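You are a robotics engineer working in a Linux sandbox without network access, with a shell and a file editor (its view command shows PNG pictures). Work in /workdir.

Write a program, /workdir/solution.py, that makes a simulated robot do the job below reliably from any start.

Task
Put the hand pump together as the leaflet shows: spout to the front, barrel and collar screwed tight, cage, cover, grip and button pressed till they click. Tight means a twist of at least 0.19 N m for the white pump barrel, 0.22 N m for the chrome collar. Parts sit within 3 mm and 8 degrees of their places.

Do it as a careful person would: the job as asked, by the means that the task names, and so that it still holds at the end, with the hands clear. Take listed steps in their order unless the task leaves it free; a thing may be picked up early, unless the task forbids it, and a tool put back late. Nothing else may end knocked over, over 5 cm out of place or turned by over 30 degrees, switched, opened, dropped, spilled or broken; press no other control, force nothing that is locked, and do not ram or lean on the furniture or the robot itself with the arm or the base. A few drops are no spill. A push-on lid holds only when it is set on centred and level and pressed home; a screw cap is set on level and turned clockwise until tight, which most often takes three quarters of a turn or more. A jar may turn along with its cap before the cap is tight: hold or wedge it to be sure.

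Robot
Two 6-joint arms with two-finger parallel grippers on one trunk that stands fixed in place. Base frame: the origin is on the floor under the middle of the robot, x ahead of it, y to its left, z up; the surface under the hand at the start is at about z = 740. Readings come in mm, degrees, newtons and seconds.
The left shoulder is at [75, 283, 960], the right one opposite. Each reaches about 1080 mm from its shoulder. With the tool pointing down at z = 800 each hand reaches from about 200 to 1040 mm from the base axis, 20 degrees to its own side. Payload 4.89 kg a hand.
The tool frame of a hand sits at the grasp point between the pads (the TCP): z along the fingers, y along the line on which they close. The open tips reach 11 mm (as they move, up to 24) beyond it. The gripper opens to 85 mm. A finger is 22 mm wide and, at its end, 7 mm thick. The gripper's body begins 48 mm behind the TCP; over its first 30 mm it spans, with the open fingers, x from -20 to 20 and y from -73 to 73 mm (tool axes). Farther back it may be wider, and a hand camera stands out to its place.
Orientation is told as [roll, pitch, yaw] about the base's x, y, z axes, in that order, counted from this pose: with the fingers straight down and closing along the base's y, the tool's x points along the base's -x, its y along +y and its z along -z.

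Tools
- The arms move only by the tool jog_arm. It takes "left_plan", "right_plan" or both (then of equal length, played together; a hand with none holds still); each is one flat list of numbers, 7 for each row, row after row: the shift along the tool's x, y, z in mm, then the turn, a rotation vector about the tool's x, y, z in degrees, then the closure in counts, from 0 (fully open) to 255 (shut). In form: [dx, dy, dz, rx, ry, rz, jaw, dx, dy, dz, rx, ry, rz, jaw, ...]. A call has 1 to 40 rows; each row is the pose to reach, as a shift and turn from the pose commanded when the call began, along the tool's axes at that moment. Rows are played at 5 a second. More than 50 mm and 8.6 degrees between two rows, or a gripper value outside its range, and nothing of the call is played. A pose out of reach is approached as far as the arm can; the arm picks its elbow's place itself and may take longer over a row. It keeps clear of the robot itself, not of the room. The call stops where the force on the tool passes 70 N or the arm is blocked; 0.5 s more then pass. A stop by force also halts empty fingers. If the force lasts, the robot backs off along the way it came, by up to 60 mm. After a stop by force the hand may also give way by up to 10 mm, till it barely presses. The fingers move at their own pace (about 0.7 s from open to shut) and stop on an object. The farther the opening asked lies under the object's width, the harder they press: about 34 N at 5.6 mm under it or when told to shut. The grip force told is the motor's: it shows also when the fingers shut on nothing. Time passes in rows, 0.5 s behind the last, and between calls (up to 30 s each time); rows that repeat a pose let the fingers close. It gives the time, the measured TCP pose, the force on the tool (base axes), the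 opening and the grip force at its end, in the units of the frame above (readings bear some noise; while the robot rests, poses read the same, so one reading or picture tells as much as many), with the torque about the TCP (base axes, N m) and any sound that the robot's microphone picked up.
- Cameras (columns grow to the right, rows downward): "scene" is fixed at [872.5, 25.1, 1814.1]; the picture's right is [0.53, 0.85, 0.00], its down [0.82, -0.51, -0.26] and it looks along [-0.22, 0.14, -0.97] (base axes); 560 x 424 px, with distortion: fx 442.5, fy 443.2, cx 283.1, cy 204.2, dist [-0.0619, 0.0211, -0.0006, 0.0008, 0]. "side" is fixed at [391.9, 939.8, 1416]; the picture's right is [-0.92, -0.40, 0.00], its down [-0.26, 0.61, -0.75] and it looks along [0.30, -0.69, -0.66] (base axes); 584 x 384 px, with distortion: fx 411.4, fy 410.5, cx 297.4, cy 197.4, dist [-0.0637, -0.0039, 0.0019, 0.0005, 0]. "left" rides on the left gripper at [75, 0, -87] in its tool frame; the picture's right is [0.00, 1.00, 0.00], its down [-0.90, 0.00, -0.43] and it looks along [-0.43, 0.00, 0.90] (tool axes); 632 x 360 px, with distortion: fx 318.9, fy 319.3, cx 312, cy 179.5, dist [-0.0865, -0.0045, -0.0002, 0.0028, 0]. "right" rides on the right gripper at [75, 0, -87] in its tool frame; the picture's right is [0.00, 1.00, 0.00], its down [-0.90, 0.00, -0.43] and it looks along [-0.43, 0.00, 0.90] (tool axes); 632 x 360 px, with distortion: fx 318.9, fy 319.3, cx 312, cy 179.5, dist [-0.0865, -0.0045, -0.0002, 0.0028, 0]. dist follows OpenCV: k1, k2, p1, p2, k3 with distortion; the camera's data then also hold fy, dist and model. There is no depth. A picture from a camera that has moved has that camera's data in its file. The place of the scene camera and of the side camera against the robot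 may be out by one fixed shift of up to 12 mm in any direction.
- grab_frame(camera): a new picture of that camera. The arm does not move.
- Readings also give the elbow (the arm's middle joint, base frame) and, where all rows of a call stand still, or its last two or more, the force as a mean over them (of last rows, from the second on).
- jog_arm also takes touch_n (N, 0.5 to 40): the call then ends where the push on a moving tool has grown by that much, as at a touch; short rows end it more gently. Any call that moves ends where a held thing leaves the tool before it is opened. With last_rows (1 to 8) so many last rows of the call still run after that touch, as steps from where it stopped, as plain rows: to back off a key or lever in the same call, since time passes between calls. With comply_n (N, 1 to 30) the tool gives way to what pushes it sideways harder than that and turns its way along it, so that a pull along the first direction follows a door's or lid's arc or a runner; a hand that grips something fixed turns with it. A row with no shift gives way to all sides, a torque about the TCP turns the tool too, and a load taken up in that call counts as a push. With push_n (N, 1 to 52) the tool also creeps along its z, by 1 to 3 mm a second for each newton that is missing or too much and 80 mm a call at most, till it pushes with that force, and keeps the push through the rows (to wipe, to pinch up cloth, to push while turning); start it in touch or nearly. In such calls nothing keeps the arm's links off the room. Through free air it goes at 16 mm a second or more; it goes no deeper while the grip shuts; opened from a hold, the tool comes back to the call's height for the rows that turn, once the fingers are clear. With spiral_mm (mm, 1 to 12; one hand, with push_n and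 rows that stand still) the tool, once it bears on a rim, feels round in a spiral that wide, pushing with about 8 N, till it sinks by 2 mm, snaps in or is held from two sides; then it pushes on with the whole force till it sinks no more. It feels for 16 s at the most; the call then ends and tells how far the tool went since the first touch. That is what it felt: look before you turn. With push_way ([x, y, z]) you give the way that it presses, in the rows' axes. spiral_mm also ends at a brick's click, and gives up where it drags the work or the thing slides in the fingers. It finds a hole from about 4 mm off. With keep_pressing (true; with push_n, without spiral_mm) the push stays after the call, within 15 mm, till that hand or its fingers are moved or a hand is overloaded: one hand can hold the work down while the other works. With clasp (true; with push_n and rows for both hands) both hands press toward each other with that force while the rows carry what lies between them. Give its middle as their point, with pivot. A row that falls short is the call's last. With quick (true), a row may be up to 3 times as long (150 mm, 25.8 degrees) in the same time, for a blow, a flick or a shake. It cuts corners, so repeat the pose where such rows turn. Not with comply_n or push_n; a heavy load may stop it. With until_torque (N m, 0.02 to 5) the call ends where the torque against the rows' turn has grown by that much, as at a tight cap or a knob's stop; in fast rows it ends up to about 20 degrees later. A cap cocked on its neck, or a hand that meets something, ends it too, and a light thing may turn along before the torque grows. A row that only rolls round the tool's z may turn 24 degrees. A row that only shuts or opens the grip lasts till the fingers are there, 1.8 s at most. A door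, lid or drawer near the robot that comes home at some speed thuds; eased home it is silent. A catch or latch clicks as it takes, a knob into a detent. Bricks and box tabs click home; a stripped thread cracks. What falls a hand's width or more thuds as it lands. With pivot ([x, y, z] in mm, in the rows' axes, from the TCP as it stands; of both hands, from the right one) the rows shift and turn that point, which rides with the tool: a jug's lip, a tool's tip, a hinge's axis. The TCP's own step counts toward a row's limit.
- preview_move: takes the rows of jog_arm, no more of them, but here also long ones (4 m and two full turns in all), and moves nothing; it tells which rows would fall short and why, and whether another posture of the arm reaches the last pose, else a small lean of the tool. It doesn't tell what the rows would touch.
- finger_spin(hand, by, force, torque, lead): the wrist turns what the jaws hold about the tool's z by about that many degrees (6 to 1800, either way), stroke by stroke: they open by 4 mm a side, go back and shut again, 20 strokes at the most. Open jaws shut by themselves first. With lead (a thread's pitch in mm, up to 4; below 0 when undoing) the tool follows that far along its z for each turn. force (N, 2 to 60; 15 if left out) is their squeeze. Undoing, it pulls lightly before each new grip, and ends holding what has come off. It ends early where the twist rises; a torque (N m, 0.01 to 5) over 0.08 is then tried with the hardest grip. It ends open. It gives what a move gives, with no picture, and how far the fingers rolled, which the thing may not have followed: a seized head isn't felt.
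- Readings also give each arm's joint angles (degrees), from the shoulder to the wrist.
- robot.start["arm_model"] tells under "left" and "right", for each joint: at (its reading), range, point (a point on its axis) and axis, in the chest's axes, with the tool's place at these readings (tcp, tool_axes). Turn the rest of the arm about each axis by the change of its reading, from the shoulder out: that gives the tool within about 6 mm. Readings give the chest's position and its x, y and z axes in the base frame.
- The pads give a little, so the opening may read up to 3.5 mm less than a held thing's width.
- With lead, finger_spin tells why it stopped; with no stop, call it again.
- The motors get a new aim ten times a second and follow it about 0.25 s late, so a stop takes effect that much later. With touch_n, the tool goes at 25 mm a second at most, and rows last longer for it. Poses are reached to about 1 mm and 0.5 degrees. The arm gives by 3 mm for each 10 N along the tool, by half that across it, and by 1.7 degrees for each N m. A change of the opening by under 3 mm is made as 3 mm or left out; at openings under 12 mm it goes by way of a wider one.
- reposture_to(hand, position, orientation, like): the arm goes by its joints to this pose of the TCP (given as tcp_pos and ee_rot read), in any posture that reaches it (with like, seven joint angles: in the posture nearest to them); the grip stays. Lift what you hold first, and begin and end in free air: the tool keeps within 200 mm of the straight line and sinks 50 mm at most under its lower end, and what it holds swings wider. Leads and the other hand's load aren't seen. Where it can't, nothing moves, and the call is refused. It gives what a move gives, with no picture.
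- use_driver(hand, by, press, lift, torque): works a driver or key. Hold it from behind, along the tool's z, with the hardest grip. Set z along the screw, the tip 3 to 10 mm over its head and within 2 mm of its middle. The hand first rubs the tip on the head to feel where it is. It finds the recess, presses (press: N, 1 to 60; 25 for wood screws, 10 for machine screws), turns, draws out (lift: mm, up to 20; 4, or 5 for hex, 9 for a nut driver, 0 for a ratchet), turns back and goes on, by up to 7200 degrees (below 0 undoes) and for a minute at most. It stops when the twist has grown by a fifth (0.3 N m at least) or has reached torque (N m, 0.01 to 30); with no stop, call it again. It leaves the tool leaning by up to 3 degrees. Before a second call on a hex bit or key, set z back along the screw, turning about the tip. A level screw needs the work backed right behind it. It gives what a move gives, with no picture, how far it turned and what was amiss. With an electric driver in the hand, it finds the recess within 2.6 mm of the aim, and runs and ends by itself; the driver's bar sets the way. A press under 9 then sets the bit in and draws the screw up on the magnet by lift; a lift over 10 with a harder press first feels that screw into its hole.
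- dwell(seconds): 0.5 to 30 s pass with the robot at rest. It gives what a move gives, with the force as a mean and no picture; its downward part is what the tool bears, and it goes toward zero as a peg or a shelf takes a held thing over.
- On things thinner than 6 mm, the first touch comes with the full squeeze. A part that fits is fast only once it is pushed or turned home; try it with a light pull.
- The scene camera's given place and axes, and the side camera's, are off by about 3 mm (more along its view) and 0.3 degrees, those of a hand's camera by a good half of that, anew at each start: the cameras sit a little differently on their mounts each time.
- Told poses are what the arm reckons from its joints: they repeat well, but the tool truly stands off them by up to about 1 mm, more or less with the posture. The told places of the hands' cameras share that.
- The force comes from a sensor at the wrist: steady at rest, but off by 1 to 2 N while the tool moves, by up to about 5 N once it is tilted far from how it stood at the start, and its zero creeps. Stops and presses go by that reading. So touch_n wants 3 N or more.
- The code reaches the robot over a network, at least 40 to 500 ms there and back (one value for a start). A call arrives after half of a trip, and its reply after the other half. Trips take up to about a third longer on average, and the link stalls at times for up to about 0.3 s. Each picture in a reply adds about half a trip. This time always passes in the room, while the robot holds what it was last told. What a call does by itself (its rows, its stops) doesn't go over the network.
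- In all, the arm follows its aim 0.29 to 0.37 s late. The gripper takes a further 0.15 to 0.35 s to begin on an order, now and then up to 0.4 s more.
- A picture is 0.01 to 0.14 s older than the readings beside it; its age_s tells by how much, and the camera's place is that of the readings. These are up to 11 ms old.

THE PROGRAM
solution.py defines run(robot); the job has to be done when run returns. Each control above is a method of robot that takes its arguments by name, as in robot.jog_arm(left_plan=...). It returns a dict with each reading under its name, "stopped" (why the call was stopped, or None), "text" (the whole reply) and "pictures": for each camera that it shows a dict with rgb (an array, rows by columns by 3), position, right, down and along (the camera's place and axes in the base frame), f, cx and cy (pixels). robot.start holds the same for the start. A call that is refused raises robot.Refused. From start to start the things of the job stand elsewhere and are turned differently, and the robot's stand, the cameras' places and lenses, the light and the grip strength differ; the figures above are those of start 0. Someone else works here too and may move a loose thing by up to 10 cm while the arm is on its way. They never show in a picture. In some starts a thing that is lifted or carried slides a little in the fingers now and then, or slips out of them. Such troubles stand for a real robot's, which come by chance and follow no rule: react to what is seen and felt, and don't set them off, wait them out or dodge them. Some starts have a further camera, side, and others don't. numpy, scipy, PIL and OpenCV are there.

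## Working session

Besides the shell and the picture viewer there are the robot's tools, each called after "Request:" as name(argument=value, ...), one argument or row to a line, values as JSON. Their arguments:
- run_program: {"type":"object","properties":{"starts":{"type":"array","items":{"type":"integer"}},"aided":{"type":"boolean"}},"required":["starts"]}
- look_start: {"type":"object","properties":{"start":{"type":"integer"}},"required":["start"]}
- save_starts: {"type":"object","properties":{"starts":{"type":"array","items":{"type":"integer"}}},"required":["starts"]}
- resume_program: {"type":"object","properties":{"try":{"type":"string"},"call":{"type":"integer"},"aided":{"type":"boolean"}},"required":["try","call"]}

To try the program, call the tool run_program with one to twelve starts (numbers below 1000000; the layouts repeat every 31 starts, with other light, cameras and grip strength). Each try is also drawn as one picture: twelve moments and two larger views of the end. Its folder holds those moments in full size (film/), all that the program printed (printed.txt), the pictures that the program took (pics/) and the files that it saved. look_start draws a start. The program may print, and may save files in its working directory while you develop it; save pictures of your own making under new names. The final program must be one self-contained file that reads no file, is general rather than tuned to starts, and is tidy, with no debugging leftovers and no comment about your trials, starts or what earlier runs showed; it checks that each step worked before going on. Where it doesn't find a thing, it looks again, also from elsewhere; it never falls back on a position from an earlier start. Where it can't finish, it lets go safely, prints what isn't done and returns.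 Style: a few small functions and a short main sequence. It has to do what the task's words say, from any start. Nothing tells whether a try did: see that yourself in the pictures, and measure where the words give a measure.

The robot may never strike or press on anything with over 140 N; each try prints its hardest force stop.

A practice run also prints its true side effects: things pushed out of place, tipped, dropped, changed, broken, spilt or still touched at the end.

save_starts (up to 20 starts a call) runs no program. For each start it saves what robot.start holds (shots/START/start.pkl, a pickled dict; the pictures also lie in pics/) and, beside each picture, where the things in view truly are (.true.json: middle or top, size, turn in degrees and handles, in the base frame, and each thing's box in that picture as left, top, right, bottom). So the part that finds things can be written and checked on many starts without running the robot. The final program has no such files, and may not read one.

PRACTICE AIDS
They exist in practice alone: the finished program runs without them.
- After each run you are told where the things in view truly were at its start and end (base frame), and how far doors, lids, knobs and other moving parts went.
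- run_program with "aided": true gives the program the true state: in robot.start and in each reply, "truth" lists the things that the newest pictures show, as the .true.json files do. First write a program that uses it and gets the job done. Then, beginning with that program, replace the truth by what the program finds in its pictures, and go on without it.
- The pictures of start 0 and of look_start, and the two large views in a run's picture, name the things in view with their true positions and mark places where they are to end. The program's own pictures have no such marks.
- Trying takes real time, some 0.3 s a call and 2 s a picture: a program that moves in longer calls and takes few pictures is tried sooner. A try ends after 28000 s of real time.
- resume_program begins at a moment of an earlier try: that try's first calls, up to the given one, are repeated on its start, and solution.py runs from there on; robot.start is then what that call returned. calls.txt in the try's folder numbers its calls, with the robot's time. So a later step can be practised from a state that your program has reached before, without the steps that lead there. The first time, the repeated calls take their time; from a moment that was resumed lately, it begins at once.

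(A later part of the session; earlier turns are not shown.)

```bash
cd /workdir && wc -l src/*.py dev/*.py && ls runs
```

```text
   211 src/a_shapes.py
    79 src/b_models.py
   212 src/c_vision.py
   246 src/d_find.py
    98 src/e_room.py
   154 src/f_arm.py
   134 src/g_plan.py
   267 src/h_job.py
    29 src/z_main.py
    31 dev/base0.py
     8 dev/build.py
    13 dev/crops.py
     9 dev/data.py
   108 dev/debug.py
     2 dev/ed.py
    13 dev/ev_survey.py
    21 dev/fit0.py
    50 dev/lib.py
    15 dev/mkrooms.py
    12 dev/mock.py
    64 dev/mocklib.py
    30 dev/over.py
    31 dev/quick.py
     9 dev/show.py
    13 dev/survey_test.py
    43 dev/t_gasket.py
     7 dev/t_look.py
     6 dev/truth.py
    29 dev/viz.py
  1944 total
003_start0
004_start0
005_start0
006_start0
007_start0
008_start0
009_start0
010_start0
011_start0
012_start0
013_start0
014_start0
015_start0
016_start0
017_start1
017_start10
017_start11
017_start12
017_start2
017_start3
017_start4
017_start5
017_start6
017_start7
017_start8
017_start9
018_start13
018_start14
018_start15
018_start16
018_start17
018_start18
018_start19
018_start20
018_start21
018_start22
018_start23
018_start24
019_start0
019_start25
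019_start26
019_start27
019_start28
019_start29
019_start30
020_start0
020_start1
021_start0
022_start0
023_start0
023_start1
023_start2
023_start3
024_start13
024_start14
024_start20
024_start29
024_start4
024_start8
024_start9
```

```bash
cd /workdir && cat src/a_shapes.py src/b_models.py
```

```text
"""Puts the hand pump together: the left hand fits the parts, the right hand fetches far ones."""
import dataclasses
import functools
import itertools

import cv2
import numpy as np
from scipy.spatial import ConvexHull
from scipy.spatial.transform import Rotation

TABLE = 740.0
UP = np.array([0.0, 0.0, 1.0])
DOWN = np.diag([-1.0, 1.0, -1.0])


class Trouble(Exception):
    """A step did not work."""


# ---------------------------------------------------------------- geometry

def norm(v):
    return np.linalg.norm(v, axis=-1)


def unit(v):
    return v / np.maximum(norm(v), 1e-9)[..., None]


def turn(degrees):
    """Rotation matrices of rotation vectors."""
    degrees = np.array(degrees, float)
    return Rotation.from_rotvec(degrees.reshape(-1, 3), degrees=True).as_matrix().reshape(degrees.shape + (3,))


def about(axis, degrees):
    return turn(np.multiply.outer(degrees, np.eye(3)["xyz".index(axis)]))


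def angle(a, b):
    return np.degrees(np.arctan2(norm(np.cross(a, b)), np.sum(a * b, -1)))


def pose(position, rotation=np.eye(3)):
    """4 x 4 poses; positions and rotations may be stacks."""
    position, rotation = np.asarray(position, float), np.asarray(rotation, float)
    T = np.zeros(np.broadcast_shapes(position.shape[:-1], rotation.shape[:-2]) + (4, 4))
    T[..., :3, :3], T[..., :3, 3], T[..., 3, 3] = rotation, position, 1
    return T


def shifted(T, by):
    return pose(T[..., :3, 3] + by, T[..., :3, :3])


def backed(T, by):
    """A tool pose drawn back along the fingers."""
    return shifted(T, -by * T[..., :3, 2])


def tilt(T):
    return angle(T[..., :3, 2], UP)


def departure(T, origin):
    """The shift and turn that lead from the origin to a pose, along the outer axes."""
    return np.r_[T[:3, 3] - origin[:3, 3], Rotation.from_matrix(T[:3, :3] @ origin[:3, :3].T).as_rotvec(degrees=True)]


def carry(T, points):
    """Points given in the frame T, told in the outer frame."""
    return np.asarray(points, float) @ np.swapaxes(T[..., :3, :3], -1, -2) + (T[..., None, :3, 3] if T.ndim > 2 else T[:3, 3])


def into(T, points):
    return (points - T[:3, 3]) @ T[:3, :3]


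def grid(*axes):
    return np.array(list(itertools.product(*axes)), float)


class Tube:
    """A hollow or solid cylinder along z."""

    def __init__(self, inner, outer, low, high, x=0.0):
        self.inner, self.outer, self.low, self.high = inner, outer, low, high
        self.origin = np.array([x, 0.0, 0.0])
        self.corners = np.vstack([self.circle(outer, z, 12)[0] for z in (low, high)])

    def circle(self, radius, z, count):
        a = np.arange(count) * 2 * np.pi / count
        out = np.array([np.cos(a), np.sin(a), 0 * a]).T
        return self.origin + z * UP + radius * out, out[:, [1, 0, 2]] * [-1, 1, 1]

    def rims(self):
        return [(self.origin[0], r, z) for r in (self.inner, self.outer) if r for z in (self.low, self.high)]

    def distance(self, P):
        r = np.hypot(P[..., 0] - self.origin[0], P[..., 1])
        side = np.maximum(r - self.outer, self.inner - r) if self.inner else r - self.outer
        end = np.maximum(P[..., 2] - self.high, self.low - P[..., 2])
        return np.hypot(np.maximum(side, 0), np.maximum(end, 0)) + np.minimum(np.maximum(side, end), 0)

    def blocks(self, P, eye, slack):
        """Whether the body, less some slack, lies between the points and the eye."""
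        D, P = eye - P, P - self.origin
        ends = np.sort(np.subtract.outer([self.low + slack, self.high - slack], P[:, 2]) / (D[:, 2] + 1e-9), 0)
        first, last = np.maximum(ends[0], 0), np.minimum(ends[1], 1)
        nearest = np.clip(-np.sum(P[:, :2] * D[:, :2], 1) / (np.sum(D[:, :2] ** 2, 1) + 1e-9), first, last)
        r = [norm(P[:, :2] + t[:, None] * D[:, :2]) for t in (nearest, first, last)]
        return (first < last) & (r[0] < self.outer - slack) & (np.maximum(r[1], r[2]) > self.inner + slack * bool(self.inner))

    def outline(self, eye, step, joints):
        lines = [self.circle(r, z, int(2 * np.pi * r / step) + 4) for x, r, z in self.rims() if (x, r, z) not in joints]
        x, y = (eye - self.origin)[:2]
        if np.hypot(x, y) > self.outer:
            z = np.arange(self.low + step / 2, self.high, step)
            for a in np.arctan2(y, x) + np.array([-1, 1]) * np.arccos(self.outer / np.hypot(x, y)):
                lines.append((self.origin + np.c_[0 * z + self.outer * np.cos(a), 0 * z + self.outer * np.sin(a), z], np.outer(0 * z + 1, UP)))
        return lines


class Sphere:
    def __init__(self, radius):
        self.radius, self.middle = radius, UP * radius
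        self.corners = self.middle + radius * unit(grid((-1, 0, 1), (-1, 0, 1), (-1, 0, 1)))

    def rims(self):
        return []

    def distance(self, P):
        return norm(P - self.middle) - self.radius

    def blocks(self, P, eye, slack):
        D = eye - P
        t = np.clip(np.sum((self.middle - P) * D, 1) / np.sum(D * D, 1), 0, 1)
        return self.distance(P + t[:, None] * D) < -slack

    def outline(self, eye, step, joints):
        sight, sine = unit(eye - self.middle), self.radius / norm(eye - self.middle)
        u = unit(np.cross(sight, [0.3, 0.5, 0.8]))
        a = np.arange(0, 2 * np.pi, step / self.radius)
        out = np.outer(np.cos(a), u) + np.outer(np.sin(a), np.cross(sight, u))
        return [(self.middle + self.radius * (sine * sight + np.sqrt(1 - sine ** 2) * out), np.cross(sight, out))]


class Hull:
    """The convex body round some corners."""

    def __init__(self, corners):
        self.corners = np.asarray(corners, float)
        hull = ConvexHull(self.corners)
        self.planes = np.unique(hull.equations.round(6), axis=0)
        self.edges = [self.corners[np.delete(hull.simplices[i], k)] for (i, k), j in np.ndenumerate(hull.neighbors)
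                      if i < j and hull.equations[i, :3] @ hull.equations[j, :3] < 0.99]

    def rims(self):
        return []

    def distance(self, P):
        return np.max(P @ self.planes[:, :3].T + self.planes[:, 3], -1)

    def blocks(self, P, eye, slack):
        rate = (eye - P) @ self.planes[:, :3].T + 1e-9
        t = -(P @ self.planes[:, :3].T + self.planes[:, 3] + slack) / rate
        return np.where(rate < 0, t, 0).max(1).clip(0) < np.where(rate > 0, t, 1).min(1).clip(None, 1)

    def outline(self, eye, step, joints):
        lines = []
        for a, b in self.edges:
            t = np.arange(step / 2, norm(b - a), step)
            lines.append((a + np.outer(t, unit(b - a)), np.outer(0 * t + 1, unit(b - a))))
        return lines


def box(xs, ys, zs):
    return Hull(grid(xs, ys, zs))


class Shape:
    """A rigid thing made of simple bodies."""

    def __init__(self, *bodies):
        self.bodies = bodies
        self.corners = np.vstack([b.corners for b in bodies])
        self.middle = (self.corners.min(0) + self.corners.max(0)) / 2
        self.radius = norm(self.corners - self.middle).max()
        self.height = self.corners[:, 2].max()
        rims = [rim for b in bodies for rim in b.rims()]
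        self.joints = {rim for rim in rims if rims.count(rim) > 1}

    def distance(self, P):
        return np.min([b.distance(P) for b in self.bodies], 0)

    def skin(self):
        """Points spread at random over the surface, and the normals there."""
        P = np.random.default_rng(0).uniform(self.corners.min(0) - 1, self.corners.max(0) + 1, (30000, 3))
        P = P[abs(self.distance(P) - 0.4) < 0.3][:900]
        normals = unit(np.stack([self.distance(P + 0.01 * axis) - self.distance(P) for axis in np.eye(3)], 1))
        return P - self.distance(P)[:, None] * normals, normals

    def blocks(self, P, eye, slack=0.1):
        return np.any([b.blocks(P, eye, slack) for b in self.bodies], 0)

    def outline(self, eye, step):
        """Points and directions of the edges that show from the eye."""
        P, T = map(np.vstack, zip(*[line for b in self.bodies for line in b.outline(eye, step, self.joints)]))
        shows = ~self.blocks(P, eye)
        return P[shows], T[shows]


# ---------------------------------------------------------------- the things of the job

BOARD_COLOUR, WOOD, GREY, BLUE, GREEN, YELLOW, ORANGE, RED, UNSEEN = range(9)
HUES = np.array([(0, 0), (0.5, -0.33), (0.24, 0.02), (-0.1, 0.5), (-0.3, -0.4), (0.33, -0.75), (0.8, -0.55), (1.0, -0.05)])


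ANY, BLACK, MATT, WHITE, CHROME = (-3, 3), (-3, -0.55), (-0.5, 0.25), (0.0, 3), (-0.5, 3)
SPOUT_SEAT, GASKET_WALL = 55.0, 24.3


@dataclasses.dataclass(eq=False)
class Part:
    """A pump part. Its frame has the origin at its foot and z up, as it sits in the pump."""

    name: str
    colour: int
    shade: tuple  # how light it is beside the board (natural logarithm, least and most)
    shape: Shape
    width: float  # the opening of the fingers that hold it
    hold: tuple  # lowest and highest z of the stretch that they may take
    tips: float  # z of their tips while it is fitted
    seat: float  # height of its foot over the table when it is home
    proud: float  # how much higher it may stand when it is let go
    straddle: float = 0  # the opening of the fingers that push it home
    twist: float = 0  # N m, if it is screwed on
    clicks: bool = False

    def __post_init__(self):
        self.coloured = Shape(self.shape.bodies[0]) if self.colour == ORANGE else self.shape
        self.thin = self.shape.height < 6


BALL = Part("ball", BLUE, ANY, Shape(Sphere(8)), 16, (7, 9), 4.3, 61, 2.5)
CAGE = Part("cage", YELLOW, ANY, Shape(Tube(9.5, 13, 0, 19), Tube(0, 13, 19, 22)), 26, (1, 22), 6, 60, 3, clicks=True)
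BARREL = Part("barrel", GREY, WHITE, Shape(Tube(14.5, 20, 0, 40), Tube(14.5, 27, 40, 45), Tube(14.5, 20, 45, 90)),
              39.5, (47, 90), 62, 50, 8, straddle=26, twist=0.42)
GASKET = Part("gasket", GREY, BLACK, Shape(Tube(20.7, 28, 0, 4)), 7, (0, 4), 0.4, 95, 48, straddle=44)
SPOUT = Part("spout", GREY, CHROME, Shape(Tube(21.5, 28, 0, 28), Tube(5, 7.5, 28, 36, SPOUT_SEAT),
                                          Hull([(x, i * y, z) for x, y in ((23.5, 15), (97, 8.5)) for i in (-1, 1) for z in (0, 28)])),
             56, (0, 28), 10, 99, 3, straddle=44)
PLUNGER = Part("plunger", ORANGE, ANY, Shape(Tube(0, 13.3, 0, 10), Tube(0, 6, 10, 98)), 12, (30, 98), 72, 82, 3)
BUSH = Part("bush", GREY, MATT, Shape(Tube(6.6, 14.5, 0, 6.5), Tube(6.6, 18.5, 6.5, 16)), 36.7, (6.5, 16), 8.8, 133, 9, straddle=16)
SEAL = Part("seal", RED, ANY, Shape(Tube(6.5, 12.5, 0, 5)), 25, (0, 5), 0.4, 149, 33, straddle=15)
COLLAR = Part("collar", GREY, CHROME, Shape(Tube(20.5, 24, 0, 28), Tube(6.8, 24, 28, 34)), 48, (0, 34), 14, 127, 8.5, straddle=20, twist=0.36)
VALVE = Part("valve", GREEN, ANY, Shape(Tube(0, 4.3, 0, 7), Tube(0, 6.5, 7, 18)), 13, (7, 18), 9.5, 127, 7)
COVER = Part("cover", GREY, CHROME, Shape(Tube(8, 12, 0, 20), Tube(0, 12, 20, 23)), 24, (0, 23), 9, 127, 4, clicks=True)
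GRIP = Part("grip", GREY, BLACK, Shape(Tube(6.3, 23.3, 0, 12), Tube(0, 23.3, 12, 15), Tube(16.5, 23.3, 15, 20)),
            46.5, (0, 20), 5, 168, 5, clicks=True)
BUTTON = Part("button", GREY, MATT, Shape(Tube(0, 16, 0, 14)), 32, (0, 14), 7, 183, 3, clicks=True)
PARTS = (BALL, CAGE, BARREL, GASKET, SPOUT, PLUNGER, BUSH, SEAL, COLLAR, VALVE, COVER, GRIP, BUTTON)

BLOCK = Shape(box((-42, 42), (-60, 60), (0, 20)))
NECK = Shape(Tube(0, 20, 40, 50), Tube(0, 14, 50, 60), Tube(6.2, 9, 60, 64))
NUT = Shape(Hull([(23.1 * np.cos(a), 23.1 * np.sin(a), z) for a in np.arange(6) * np.pi / 3 for z in (20, 40)]),
            box((-6, 6), (-41, -20), (26, 38)))
BASE = Shape(*BLOCK.bodies, *NUT.bodies, *NECK.bodies)

BOARD = Shape(box((-150, 150), (-125, 125), (0, 8)))
NESTS = [(Shape(Tube(inner, outer, 8, top)), np.array([x, y, 0])) for x, y, inner, outer, top in
         ((-105, -80, 4.5, 8, 16), (-105, 80, 4.5, 8, 16), (-35, 80, 14, 17.5, 16), (100, -80, 13.5, 17.5, 20))]
NESTS += [(Shape(box(xs, (y - 2.5, y + 2.5), (8, 16))), np.zeros(3)) for xs, ys in
          (((-50, -20), (-9, 9)), ((20, 50), (-13, 2.5)), ((70, 130), (45, 85))) for y in ys]
LEAFLET = Shape(Hull([(x, y, z) for x, z in ((0, 0), (0, 4), (187, 265), (193, 261), (193, 0)) for y in (-210, 210)]))


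def tip_reach(width):
    """How far the finger tips stand beyond the TCP."""
    return np.sqrt(57.5 ** 2 - (width / 2 - 5.5) ** 2) - 33.2


def fingers(width):
    """The fingers and their links in the tool frame."""
    pad = [(11, 0, 0), (11, 7.5, 0), (11, 0, 38), (11, 7.5, 38)]
    back = [(8, 7, 6), (8, 10.5, 14), (8, 7, 38), (8, 13, 38)]
    link = [(19.5, 1, 39), (19.5, 12, 39), (14, 29, 46), (14, 31, 55), (19.5, 31, 90), (19.5, 7 - width / 2, 90)]
    return Shape(*[Hull([(i * x, side * (width / 2 + y), tip_reach(width) - behind) for x, y, behind in piece for i in (-1, 1)])
                   for piece in (pad, back, link) for side in (-1, 1)])
```

```bash
cd /workdir && cat src/c_vision.py src/d_find.py
```

```text
# ---------------------------------------------------------------- pictures

CAMERA = pose([75, 0, -87], np.array([[0, 1, 0], [-0.9027, 0, -0.4303], [-0.4303, 0, 0.9027]]).T)


def sample(image, uv, how=cv2.INTER_LINEAR, outside=0):
    flat = np.ascontiguousarray(uv, np.float32).reshape(-1, 2)
    rows = np.resize(flat, (len(flat) // 1024 + 1, 1024, 2))
    out = cv2.remap(image, rows, None, how, borderMode=cv2.BORDER_CONSTANT, borderValue=outside)
    return out.reshape((-1,) + image.shape[2:])[:len(flat)].reshape(uv.shape[:-1] + image.shape[2:])


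class Camera:
    """A hand camera: its place on the tool, and the hue in which it shows the board."""

    def __init__(self):
        self.mount, self.tint = CAMERA, np.zeros(2)

    def balance(self, views):
        hues = np.vstack([view.hue[::4, ::4][view.free[::4, ::4]] for view in views])
        self.tint = np.median(hues[hues[:, 0] - hues[:, 1] > 0.55], 0) - HUES[WOOD]
        for spread in (0.15, 0.08):
            near = hues[norm(hues - self.tint) < spread]
            self.tint = np.median(near, 0) if len(near) > 500 else self.tint
        for view in views:
            view.label()


class View:
    """A picture of a hand camera, with the pose of the tool and the fingers' opening."""

    def __init__(self, picture, camera, tool, width):
        self.camera, self.tool, self.fingers = camera, tool, fingers(width)
        self.focal, self.centre = np.array([picture["f"], picture["fy"]]), np.array([picture["cx"], picture["cy"]])
        self.lens = picture["dist"]
        rgb = picture["rgb"].astype(np.float32)
        self.tones = np.sqrt(cv2.GaussianBlur(rgb, (0, 0), 0.7) / 255 + 0.01)
        logs = cv2.GaussianBlur(np.log(rgb + 2), (0, 0), 0.7)
        self.hue, self.light = logs[..., ::2] - logs[..., 1:2], logs[..., 1].copy()
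        self.glare = logs.min(-1) > np.log(225)
        self.free = ~self.cover(self.fingers, tool, 2)
        self.label()

    @property
    def frame(self):
        return self.tool @ self.camera.mount

    def label(self):
        red, blue = np.moveaxis(self.hue - self.camera.tint.astype(np.float32), -1, 0)
        labels = np.argmin([(red - r) ** 2 + 0.36 * (blue - b) ** 2 for r, b in HUES.tolist()], 0)
        self.seen = np.select([~self.free, self.glare], [UNSEEN, GREY], labels).astype(np.uint8)

    def contrast(self):
        """How much of an edge runs through each pixel, from 0 to 1."""
        rise = sum(np.sum(np.gradient(self.tones, axis=axis) ** 2, -1) for axis in (0, 1))
        return cv2.GaussianBlur(rise / (rise + 0.02 ** 2) * self.free, (0, 0), 1)

    def bend(self, x, y):
        k1, k2, p1, p2 = map(float, self.lens[:4])
        r2 = np.minimum(x * x + y * y, 2.5)
        s = 1 + (k1 + k2 * r2) * r2 + 2 * p1 * y + 2 * p2 * x
        return np.stack([x * s + p2 * r2, y * s + p1 * r2], -1)

    def project(self, points):
        frame = self.frame
        x, y, z = frame[:3, :3].T @ np.reshape(points, (-1, 3)).T - (frame[:3, 3] @ frame[:3, :3])[:, None]
        z = np.maximum(z, 1)
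        return (self.bend(x / z, y / z) * self.focal + self.centre).reshape(np.shape(points)[:-1] + (2,))

    def meet(self, uv, height):
        """Where the sight lines through some pixels meet a level plane."""
        xy = bent = (np.asarray(uv, float) - self.centre) / self.focal
        for _ in range(8):
            xy = xy + bent - self.bend(*xy.T)
        way, eye = np.c_[xy, np.ones(len(xy))] @ self.frame[:3, :3].T, self.frame[:3, 3]
        return eye + way * (height - eye[2]) / np.minimum(way[:, 2:], -1e-3)

    def cover(self, shape, T, grow):
        """The pixels that a shape takes up."""
        mask = np.zeros(self.light.shape, np.uint8)
        for body in shape.bodies:
            ends, t = carry(T, body.corners), np.linspace(0, 1, 6)[:, None, None, None]
            points = (ends[:, None] * t + ends[None] * (1 - t)).reshape(-1, 3)
            points = points[into(self.frame, points)[:, 2] > 15]
            if len(points):
                cv2.fillConvexPoly(mask, cv2.convexHull(self.project(points).round().clip(-2e3, 2e3).astype(np.int32)), 1)
        return cv2.dilate(mask, np.ones((2 * grow + 1, 2 * grow + 1))) > 0

    def colours(self, points):
        return sample(self.seen, self.project(points), cv2.INTER_NEAREST, UNSEEN)

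    def scale(self, point):
        """Millimetres to a pixel at a point."""
        return norm(point - self.frame[:3, 3]) / self.focal[0]

    def outline(self, shape, T, border, hiding=()):
        """The points of a shape's outline that show, with their pixels and the normals in the picture."""
        eye, middle = self.frame[:3, 3], carry(T, shape.middle)
        P, along = shape.outline(into(T, eye), max(2.2 * self.scale(middle), shape.radius / 25))
        P, along = carry(T, P), along @ T[:3, :3].T
        uv = self.project(P)
        shows = np.all((uv > border) & (uv < np.array(self.light.shape[::-1]) - border - 1), 1)
        for other, where in hiding:
            shows &= ~other.blocks(into(where, P), into(where, eye))
        if not self.clear(uv[shows]):
            shows &= ~self.fingers.blocks(into(self.tool, P), into(self.tool, eye), -0.5)
        P, uv = P[shows], uv[shows]
        return P, uv, unit(self.project(P + 0.1 * along[shows]) - uv)[:, ::-1] * [1, -1]

    def overlay(self, shape, T, shifts):
        """How well the outline lies on edges after each of some shifts of the shape."""
        P, _, normal = self.outline(shape, T, 2)
        uv = self.project(P + shifts[:, None])
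        rise = np.sum((sample(self.tones, uv + 0.6 * normal) - sample(self.tones, uv - 0.6 * normal)) ** 2, -1)
        return np.sum(rise / (rise + 0.03 ** 2), 1) / (len(P) + 1)

    def edges(self, shape, T, reach, hiding):
        """Looks across the shape's outline for edges: points, normals, offsets (pixels) and strengths."""
        P, uv, normal = self.outline(shape, T, reach + 2, hiding)
        steps = np.arange(-reach - 1, reach + 1.01, 0.5)
        tones = sample(self.tones, uv[:, None] + steps[:, None] * normal[:, None])
        rise = norm(tones[:, 2:] - tones[:, :-2])
        peaks = rise[:, 1:-1] * (rise[:, 1:-1] >= np.maximum(rise[:, 2:], rise[:, :-2]))
        k = np.argmax(np.sqrt(peaks) * np.exp(-0.7 * (steps[2:-2] / reach) ** 2), 1)
        before, at, after = (rise[np.arange(len(k)), k + i] for i in range(3))
        offset = steps[k + 2] + (0.25 * (after - before) / np.maximum(2 * at - before - after, 1e-6)).clip(-0.5, 0.5)
        strength = peaks[np.arange(len(k)), k] ** 2
        return P, normal, offset, strength / (strength + 0.02 ** 2)

    def clear(self, uv):
        return not len(uv) or self.free[uv[:, 1].astype(int), uv[:, 0].astype(int)].all()

    def sensitivity(self, P, normal):
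        """Pixels along the normal for each millimetre that the points shift."""
        uv = self.project(P)
        return np.stack([np.sum((self.project(P + 0.1 * axis) - uv) * normal, 1) for axis in np.eye(3)], 1) * 10


def nudge(T, step, pivot):
    """A pose after a small shift (mm) and turn (degrees) about a pivot."""
    R = turn(step[3:])
    return pose(pivot + step[:3] - R @ pivot, R) @ T


def levers(arms, J):
    return np.c_[J, np.radians(np.cross(arms, J))]


def edge_equations(view, shape, T, reach, hiding=()):
    """Weighted rows that tie a shift and turn of the shape to the edges in a view."""
    P, normal, offset, strength = view.edges(shape, T, reach, hiding)
    J = view.sensitivity(P, normal)
    weight = 0.5 * np.sqrt(strength / (1 + (2.5 * offset / reach) ** 2))
    return P, J * weight[:, None], offset * weight


def fit(shape, T, views, spread, reaches=(5, 4, 3, 2, 2), axes=np.eye(3), hiding=()):
    """Moves a shape onto the pictures' edges; spread is how far it may shift and turn along the axes."""
    prior = np.kron(np.eye(2), axes.T) / np.array(spread, float)[:, None]
    moved = np.zeros(6)
    for reach in reaches:
        pivot, rows, wanted = carry(T, shape.middle), [prior], [-prior @ moved]
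        for view in views:
            P, J, offset = edge_equations(view, shape, T, reach, hiding)
            rows.append(levers(P - pivot, J))
            wanted.append(offset)
        step = np.linalg.lstsq(np.vstack(rows), np.concatenate(wanted), rcond=None)[0]
        T, moved = nudge(T, step, pivot), moved + step
    return T


def centre_camera(shape, T, views):
    """Searches the sideways shifts of a thing and of the camera on its hand that suit views from all round."""
    span, options = np.arange(-14, 14.1, 0.7), grid(*[np.arange(-7, 7.1, 1)] * 4)
    score = 0
    for view in views:
        scores = view.overlay(shape, T, grid(span, span, [0])).reshape(len(span), -1).astype(np.float32)
        shifts = options[:, :2] - options[:, 2:] @ view.tool[:2, :2].T
        score = score + sample(cv2.GaussianBlur(scores, (0, 0), 0.7), (shifts[:, ::-1] - span[0]) / 0.7)
    thing, camera = np.c_[options[score.argmax()].reshape(2, 2), np.zeros(2)]
    views[0].camera.mount = shifted(views[0].camera.mount, camera)
    return shifted(T, thing)


def calibrate(shapes, poses, views, reaches):
    """Fits the cameras' mounts together with the poses of things that stand on the table."""
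    cameras = list(dict.fromkeys(view.camera for view in views))
    prior = np.diag(1 / np.array([2, 2, 2, 0.2, 0.2, 0.2] * len(cameras) + [20, 20, 0.1, 0.02, 0.02, 10] * len(shapes)))
    for reach in reaches:
        moved = [departure(camera.mount, CAMERA) for camera in cameras] + [np.eye(6)[2] * (T[2, 3] - TABLE) for T in poses]
        rows, wanted = [prior], [-prior @ np.concatenate(moved)]
        for view, (k, shape) in itertools.product(views, enumerate(shapes)):
            P, J, offset = edge_equations(view, shape, poses[k], reach)
            row, on_tool = np.zeros((len(P), len(moved), 6)), J @ view.tool[:3, :3]
            row[:, len(cameras) + k] = levers(P - poses[k][:3, 3], J)
            row[:, cameras.index(view.camera)] = -levers(into(view.tool, P) - view.camera.mount[:3, 3], on_tool)
            rows.append(row.reshape(-1, len(prior)))
            wanted.append(offset)
        steps = np.linalg.lstsq(np.vstack(rows), np.concatenate(wanted), rcond=None)[0].reshape(-1, 6)
        for camera, step in zip(cameras, steps):
            camera.mount = nudge(camera.mount, step, camera.mount[:3, 3])
        poses = [nudge(T, step, T[:3, 3]) for T, step in zip(poses, steps[len(cameras):])]
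    return poses


def edge_support(shape, T, views, hiding=()):
    """The share of the outline that lies on edges of the pictures."""
    found = [view.edges(shape, T, 2, hiding)[2:] for view in views]
    hits = np.concatenate([strength * np.exp(-(offset / 1.2) ** 2) for offset, strength in found] + [np.zeros(10)])
    return hits.mean()


# ---------------------------------------------------------------- finding things

CELL = 2.0
AREA = np.stack(np.meshgrid(np.arange(480, 1200, CELL), np.arange(-420, 820, CELL), indexing="ij"), -1)


def share(views, points, colour):
    """The share of the views that show a colour at each point, and how many show the point."""
    labels = np.array([view.colours(points) for view in views])
    seen = np.sum(labels != UNSEEN, 0)
    return np.sum(labels == colour, 0) / np.maximum(seen, 1), seen


def level(xy, z):
    return np.concatenate([xy, np.broadcast_to(z, xy.shape[:-1])[..., None]], -1)


def patches(mask, least):
    """The cells of each connected patch of a map, largest first."""
    count, index = cv2.connectedComponents(mask.astype(np.uint8))
    sizes = np.bincount(index.ravel())
    return [index == i for i in np.argsort(-sizes) if i and sizes[i] * CELL ** 2 >= least]


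def opened(mask, cells):
    return cv2.morphologyEx(mask.astype(np.uint8), cv2.MORPH_OPEN, np.ones((cells, cells))) > 0


def depth(mask):
    """How far each cell lies inside a region of the map."""
    return CELL * cv2.distanceTransform(mask.astype(np.uint8), cv2.DIST_L2, 5)


def grown(mask, by):
    return depth(~mask) <= by


def peaks(scores, area, count):
    """The highest scores of a map that lie well apart, and their places."""
    for _ in range(count):
        _, score, _, (j, i) = cv2.minMaxLoc(scores)
        cv2.circle(scores, (j, i), 12, -1e4, -1)
        yield score, area[i, j]


def rectangle(cells):
    """The pose (on the table) and half sizes of the rectangle round some cells of the map."""
    middle, size, yaw = cv2.minAreaRect(AREA[cells].astype(np.float32))
    quarters = round(yaw / 90)
    return pose([*middle, TABLE], about("z", yaw - 90 * quarters)), np.roll(size, quarters) / 2


def find_boards(views):
    """The pose of the draining board, and the rectangles of the other boards."""
    teal = share(views, level(AREA, TABLE + 8), BOARD_COLOUR)[0] > 0.6
    boards = sorted(map(rectangle, patches(opened(teal, 4), 6000)), key=lambda r: abs(r[0][1, 3]) - 2 * r[1].min())
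    if not boards or boards[0][1].min() < 100:
        raise Trouble("the draining board is not in sight")
    return fit(BOARD, boards[0][0], views, (20, 20, 0.01, 0.01, 0.01, 5), (6, 4, 3, 2)), boards[1:]


def find_table(views):
    """The rectangle of the wooden table top."""
    points, votes, seen = level(AREA, TABLE), 0, 0
    for view in views:
        uv = view.project(points)
        labels = sample(view.seen, uv, cv2.INTER_NEAREST, UNSEEN)
        wooden = (labels == WOOD) & (sample(view.hue, uv)[..., 0] - view.camera.tint[0] > 0.41)
        votes, seen = votes + (wooden | (labels == BOARD_COLOUR)), seen + (labels != UNSEEN)
    top = cv2.morphologyEx(opened(votes > 0.6 * seen, 3).astype(np.uint8), cv2.MORPH_CLOSE, np.ones((3, 3)))
    return rectangle(patches(opened(top, 9), 1e4)[0])


def best_match(poses, inside, outside, views, colour):
    """How well each pose has the colour on its inside points and not on its outside points."""
    on, seen = share(views, carry(poses, np.vstack([inside, outside])), colour)
    on, seen, n = on ** 2, seen > 0, len(inside)
    return on[:, :n].sum(1) / (seen[:, :n].sum(1) + 0.05 * n) - on[:, n:].sum(1) / (seen[:, n:].sum(1) + 1)


def find_leaflet(views):
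    face = [(0.7 * z, y, z) for y in np.linspace(-205, 205, 9) for z in (8, 25, 60, 110)]
    front = [(x, y, 0) for y in np.linspace(-205, 205, 12) for x in (-4, -12)]
    sides = [(x, y, 0) for x in (4, 20) for y in (215, 225)] + [(x, -y, 0) for x in (10, 40, 80) for y in (215, 225, 250)]
    T = pose([870, 420, TABLE])
    for span, yaws in (((160, 260), range(-6, 7, 3)), ((12, 40), range(-4, 5, 2)), ((4, 8), (-1, 0, 1))):
        options = grid(np.linspace(-1, 1, 33) * span[0], np.linspace(-1, 1, 17) * span[1], yaws)
        poses = T @ pose(options * [1, 1, 0], about("z", options[:, 2]))
        T = poses[np.argmax(best_match(poses, face, front + sides, views, GREY))]
    return T


class Slices:
    """Level cuts through the room, coloured by what the views agree on; rests maps a height to the cells searched there."""

    def __init__(self, views, rests):
        x, y, long, wide = cv2.boundingRect(grown(np.any(list(rests.values()), 0), 50).astype(np.uint8))
        window = np.s_[y:y + wide, x:x + long]
        self.area, self.rests = AREA[window], {lift: cells[window] for lift, cells in rests.items() if cells.any()}
        self.labels = functools.cache(lambda z: np.array([view.colours(level(self.area, TABLE + z)) for view in views]))
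        self.share = functools.cache(self.share)

    def share(self, colour, z):
        labels = self.labels(z)
        return ((np.sum(labels == colour, 0) + 0.03) / (np.sum(labels != UNSEEN, 0) + 0.1)).astype(np.float32) ** 2

    def matches(self, shape, rotations, colour, count):
        """The poses at which the footprint of a shape fits the colour best, at the height where it is widest."""
        span = CELL * np.arange(-(shape.radius // CELL) - 4, shape.radius // CELL + 5)
        middle = foot_drop(shape, rotations[0]) + rotations[0, 2] @ shape.middle
        heights = np.arange(2 * middle - 1, 0, -3)
        cuts = shape.distance((grid(heights, span, span)[:, [1, 2, 0]] - middle * UP) @ rotations[0] + shape.middle)
        cuts = cuts.reshape(len(heights), len(span), -1).astype(np.float32)
        footprint, centre, options = cuts.min(0), (len(span) // 2,) * 2, []
        z = heights[np.argmax(np.sum(cuts[:, abs(footprint) < 1] < 1.5, 1))]
        for R in rotations:
            yaw = departure(pose(UP, R), pose(UP, rotations[0]))[5]
            turned = cv2.warpAffine(footprint, cv2.getRotationMatrix2D(centre, yaw, 1), footprint.shape, borderValue=9)
            inside, beside = turned < 0, abs(turned - 4) < 2
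            kernel = (inside / inside.sum() - beside / beside.sum()).astype(np.float32)
            for lift, cells in self.rests.items():
                scores = cv2.filter2D(self.share(colour, 4 * round((z + lift) / 4)), -1, kernel) * cells
                options += [(score, level(xy, TABLE + lift + middle), R) for score, xy in peaks(scores, self.area, count)]
        kept = []
        for score, place, R in sorted(options, key=lambda option: -option[0]):
            if score > 0.12 and all(norm(place - other) > 20 or np.trace(R.T @ held) < 1 for other, held in kept):
                kept.append((place, R))
        return [pose(place - R @ shape.middle, R) for place, R in kept[:count]]


def find_base(views, allowed):
    """The pose of the pump's base: where the views have edges on its block's outline and on the rims of its neck."""
    contrasts, cells = [view.contrast() for view in views], grid(*[CELL * np.arange(-40, 41)] * 2)
    scores = 0
    for z, shape in ((20, BLOCK), (50, NECK), (60, NECK), (64, NECK)):
        uvs = [view.project(level(AREA, TABLE + z)) for view in views]
        seen = sum(sample(view.seen, uv, cv2.INTER_NEAREST, UNSEEN) != UNSEEN for view, uv in zip(views, uvs))
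        edges = sum(sample(contrast, uv) for contrast, uv in zip(contrasts, uvs)) / (seen + 0.3)
        away = abs(shape.distance(level(cells, z - 3))).reshape(81, 81)
        on, off = away < 1.2, abs(away - 5) < 1.2
        scores = scores + cv2.filter2D(edges.astype(np.float32), -1, (on / on.sum() - 0.7 * off / off.sum())) * allowed
    found = []
    for _, xy in peaks(scores, AREA, 5):
        near = nearest(views, level(xy, TABLE))
        for yaw in (-5, 0, 5):
            T = fit(BASE, pose(level(xy, TABLE), about("z", yaw)), near, (10, 10, 0.01, 0.01, 0.01, 10), (6, 4, 3, 2))
            found.append((edge_support(BLOCK, T, near) + edge_support(NECK, T, near), T))
    score, T = max(found, key=lambda candidate: candidate[0])
    if score < 0.6:
        raise Trouble("the pump's base is not in sight")
    return T


def nearest(views, point, count=4):
    """The views that show the place round a point best."""
    around = point + grid((-20, 0, 20), (-20, 0, 20), (0, 20))
    worth = [np.mean(view.colours(around) != UNSEEN) ** 2 / view.scale(point) ** 2 for view in views]
    return [views[i] for i in np.argsort(worth)[::-1][:count] if worth[i] > 0] or views[:1]


def attitudes(part):
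    """The ways in which a part can rest on a level top, as stacks of rotations that differ in yaw only."""
    yaws = about("z", np.arange(0, 360, 10.0 if part.shape.radius > 40 else 22.5))
    if part is SPOUT:
        return [yaws, yaws @ about("x", 180.0)]
    if part in (BALL, GASKET, SEAL):
        return [yaws[:1]]
    lying = yaws @ about("y", {BARREL: 99.0, PLUNGER: 94.7}.get(part, 90.0))
    return [yaws[:1], lying] + [yaws[:1] @ about("x", 180.0)] * (part not in (BUTTON, PLUNGER))


def foot_drop(shape, R):
    """How far the lowest point of a turned shape lies under its origin."""
    return -np.min(shape.corners @ R[2])


def surroundings(shape, T, view):
    """Points that show just beside a shape, and farther round it."""
    eye = into(T, view.frame[:3, 3])
    span = np.linspace(-1, 1, 45) * (1.2 * shape.radius + 14)
    across = np.stack(np.meshgrid(span, span), -1).reshape(-1, 2) @ view.frame[:3, :2].T @ T[:3, :3]
    P = shape.middle + unit(shape.middle - eye) * shape.radius + across
    rim, near = shape.blocks(P, eye, -1.5), shape.blocks(P, eye, -5)
    return carry(T, P[near & ~rim]), carry(T, P[~near])


def likeness(part, T, views):
    """How much a part at a pose looks like what the views show there: above 0 if it does."""
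    points, normals = part.coloured.skin
    points = points[normals @ T[2, :3] > 0.5]
    on, beside, shades = [], [], []
    for view in views:
        top = carry(T, points[~part.shape.blocks(points, into(T, view.frame[:3, 3]))])
        near, far = surroundings(part.coloured, T, view)
        for tally, labels in ((on, view.colours(top)), (beside, view.colours(near))):
            tally.append(labels[labels != UNSEEN] == part.colour)
        top, far = top[view.colours(top) == part.colour], far[view.colours(far) <= WOOD]
        if len(top) > 3 and len(far) > 3:
            ground = sample(view.light, view.project(far)) + 0.27 * (view.colours(far) == WOOD)
            shades.append(np.median(sample(view.light, view.project(top))) - np.median(ground))
    on, beside = (np.concatenate(tally + [np.zeros(5)]).mean() for tally in (on, beside))
    shade = np.median(shades) if shades else np.mean(part.shade)
    LOG[:] = edge_support(part.shape, T, views), on, beside, shade
    return LOG[0] + on - beside - max(part.shade[0] - shade, shade - part.shade[1], 0) - 0.8


LOG = [0, 0, 0, 0]


def candidates(parts, views, rests, count):
    """Poses at which the views may show the parts, with the weight of the evidence, best first."""
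    slices, found = Slices(views, rests), []
    for part in parts:
        for rotations in attitudes(part):
            for T in slices.matches(part.coloured, rotations, part.colour, count):
                near = nearest(views, carry(T, part.shape.middle))
                T = fit(part.shape, T, near, (4, 4, 2, 10, 10, 10), (7, 5, 3, 2, 2))
                length = len(part.shape.outline(into(T, near[0].frame[:3, 3]), 1.0)[0])
                found.append((likeness(part, T, near) * length ** 0.25 + 0.1 * (tilt(T) < 45), part, T))
    return sorted(found, key=lambda candidate: -candidate[0])


def overlap(part, T, other, U):
    return other.shape.distance(into(U, carry(T, part.shape.skin[0]))).min() < -2


def assign(found):
    """Gives each part its best pose that no better candidate has taken."""
    chosen = {}
    for score, part, T in found:
        if score > 0.6 and part not in chosen and not any(overlap(part, T, *other) for other in chosen.items()):
            chosen[part] = T
    return chosen


def settle(part, T, views):
    """Refines the pose of a part, and sets it flat where it is nearly so."""
    T = fit(part.shape, T, views, (3, 3, 3, 10, 10, 10), (4, 3, 2, 2))
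    if np.radians(tilt(T)) * part.shape.radius > 2.5 + 0.02 * part.shape.radius:
        return T
    T = nudge(T, np.r_[0, 0, 0, np.degrees(np.cross(T[:3, 2], UP))], carry(T, part.shape.middle))
    T = fit(part.shape, T, views, (2, 2, 2, 0.001, 0.001, 3), (3, 2))
    gap = (T[2, 3] - TABLE + 4) % 8 - 4
    return shifted(T, -gap * UP) if abs(gap) < 2 and T[2, 3] < TABLE + 19 else T
```

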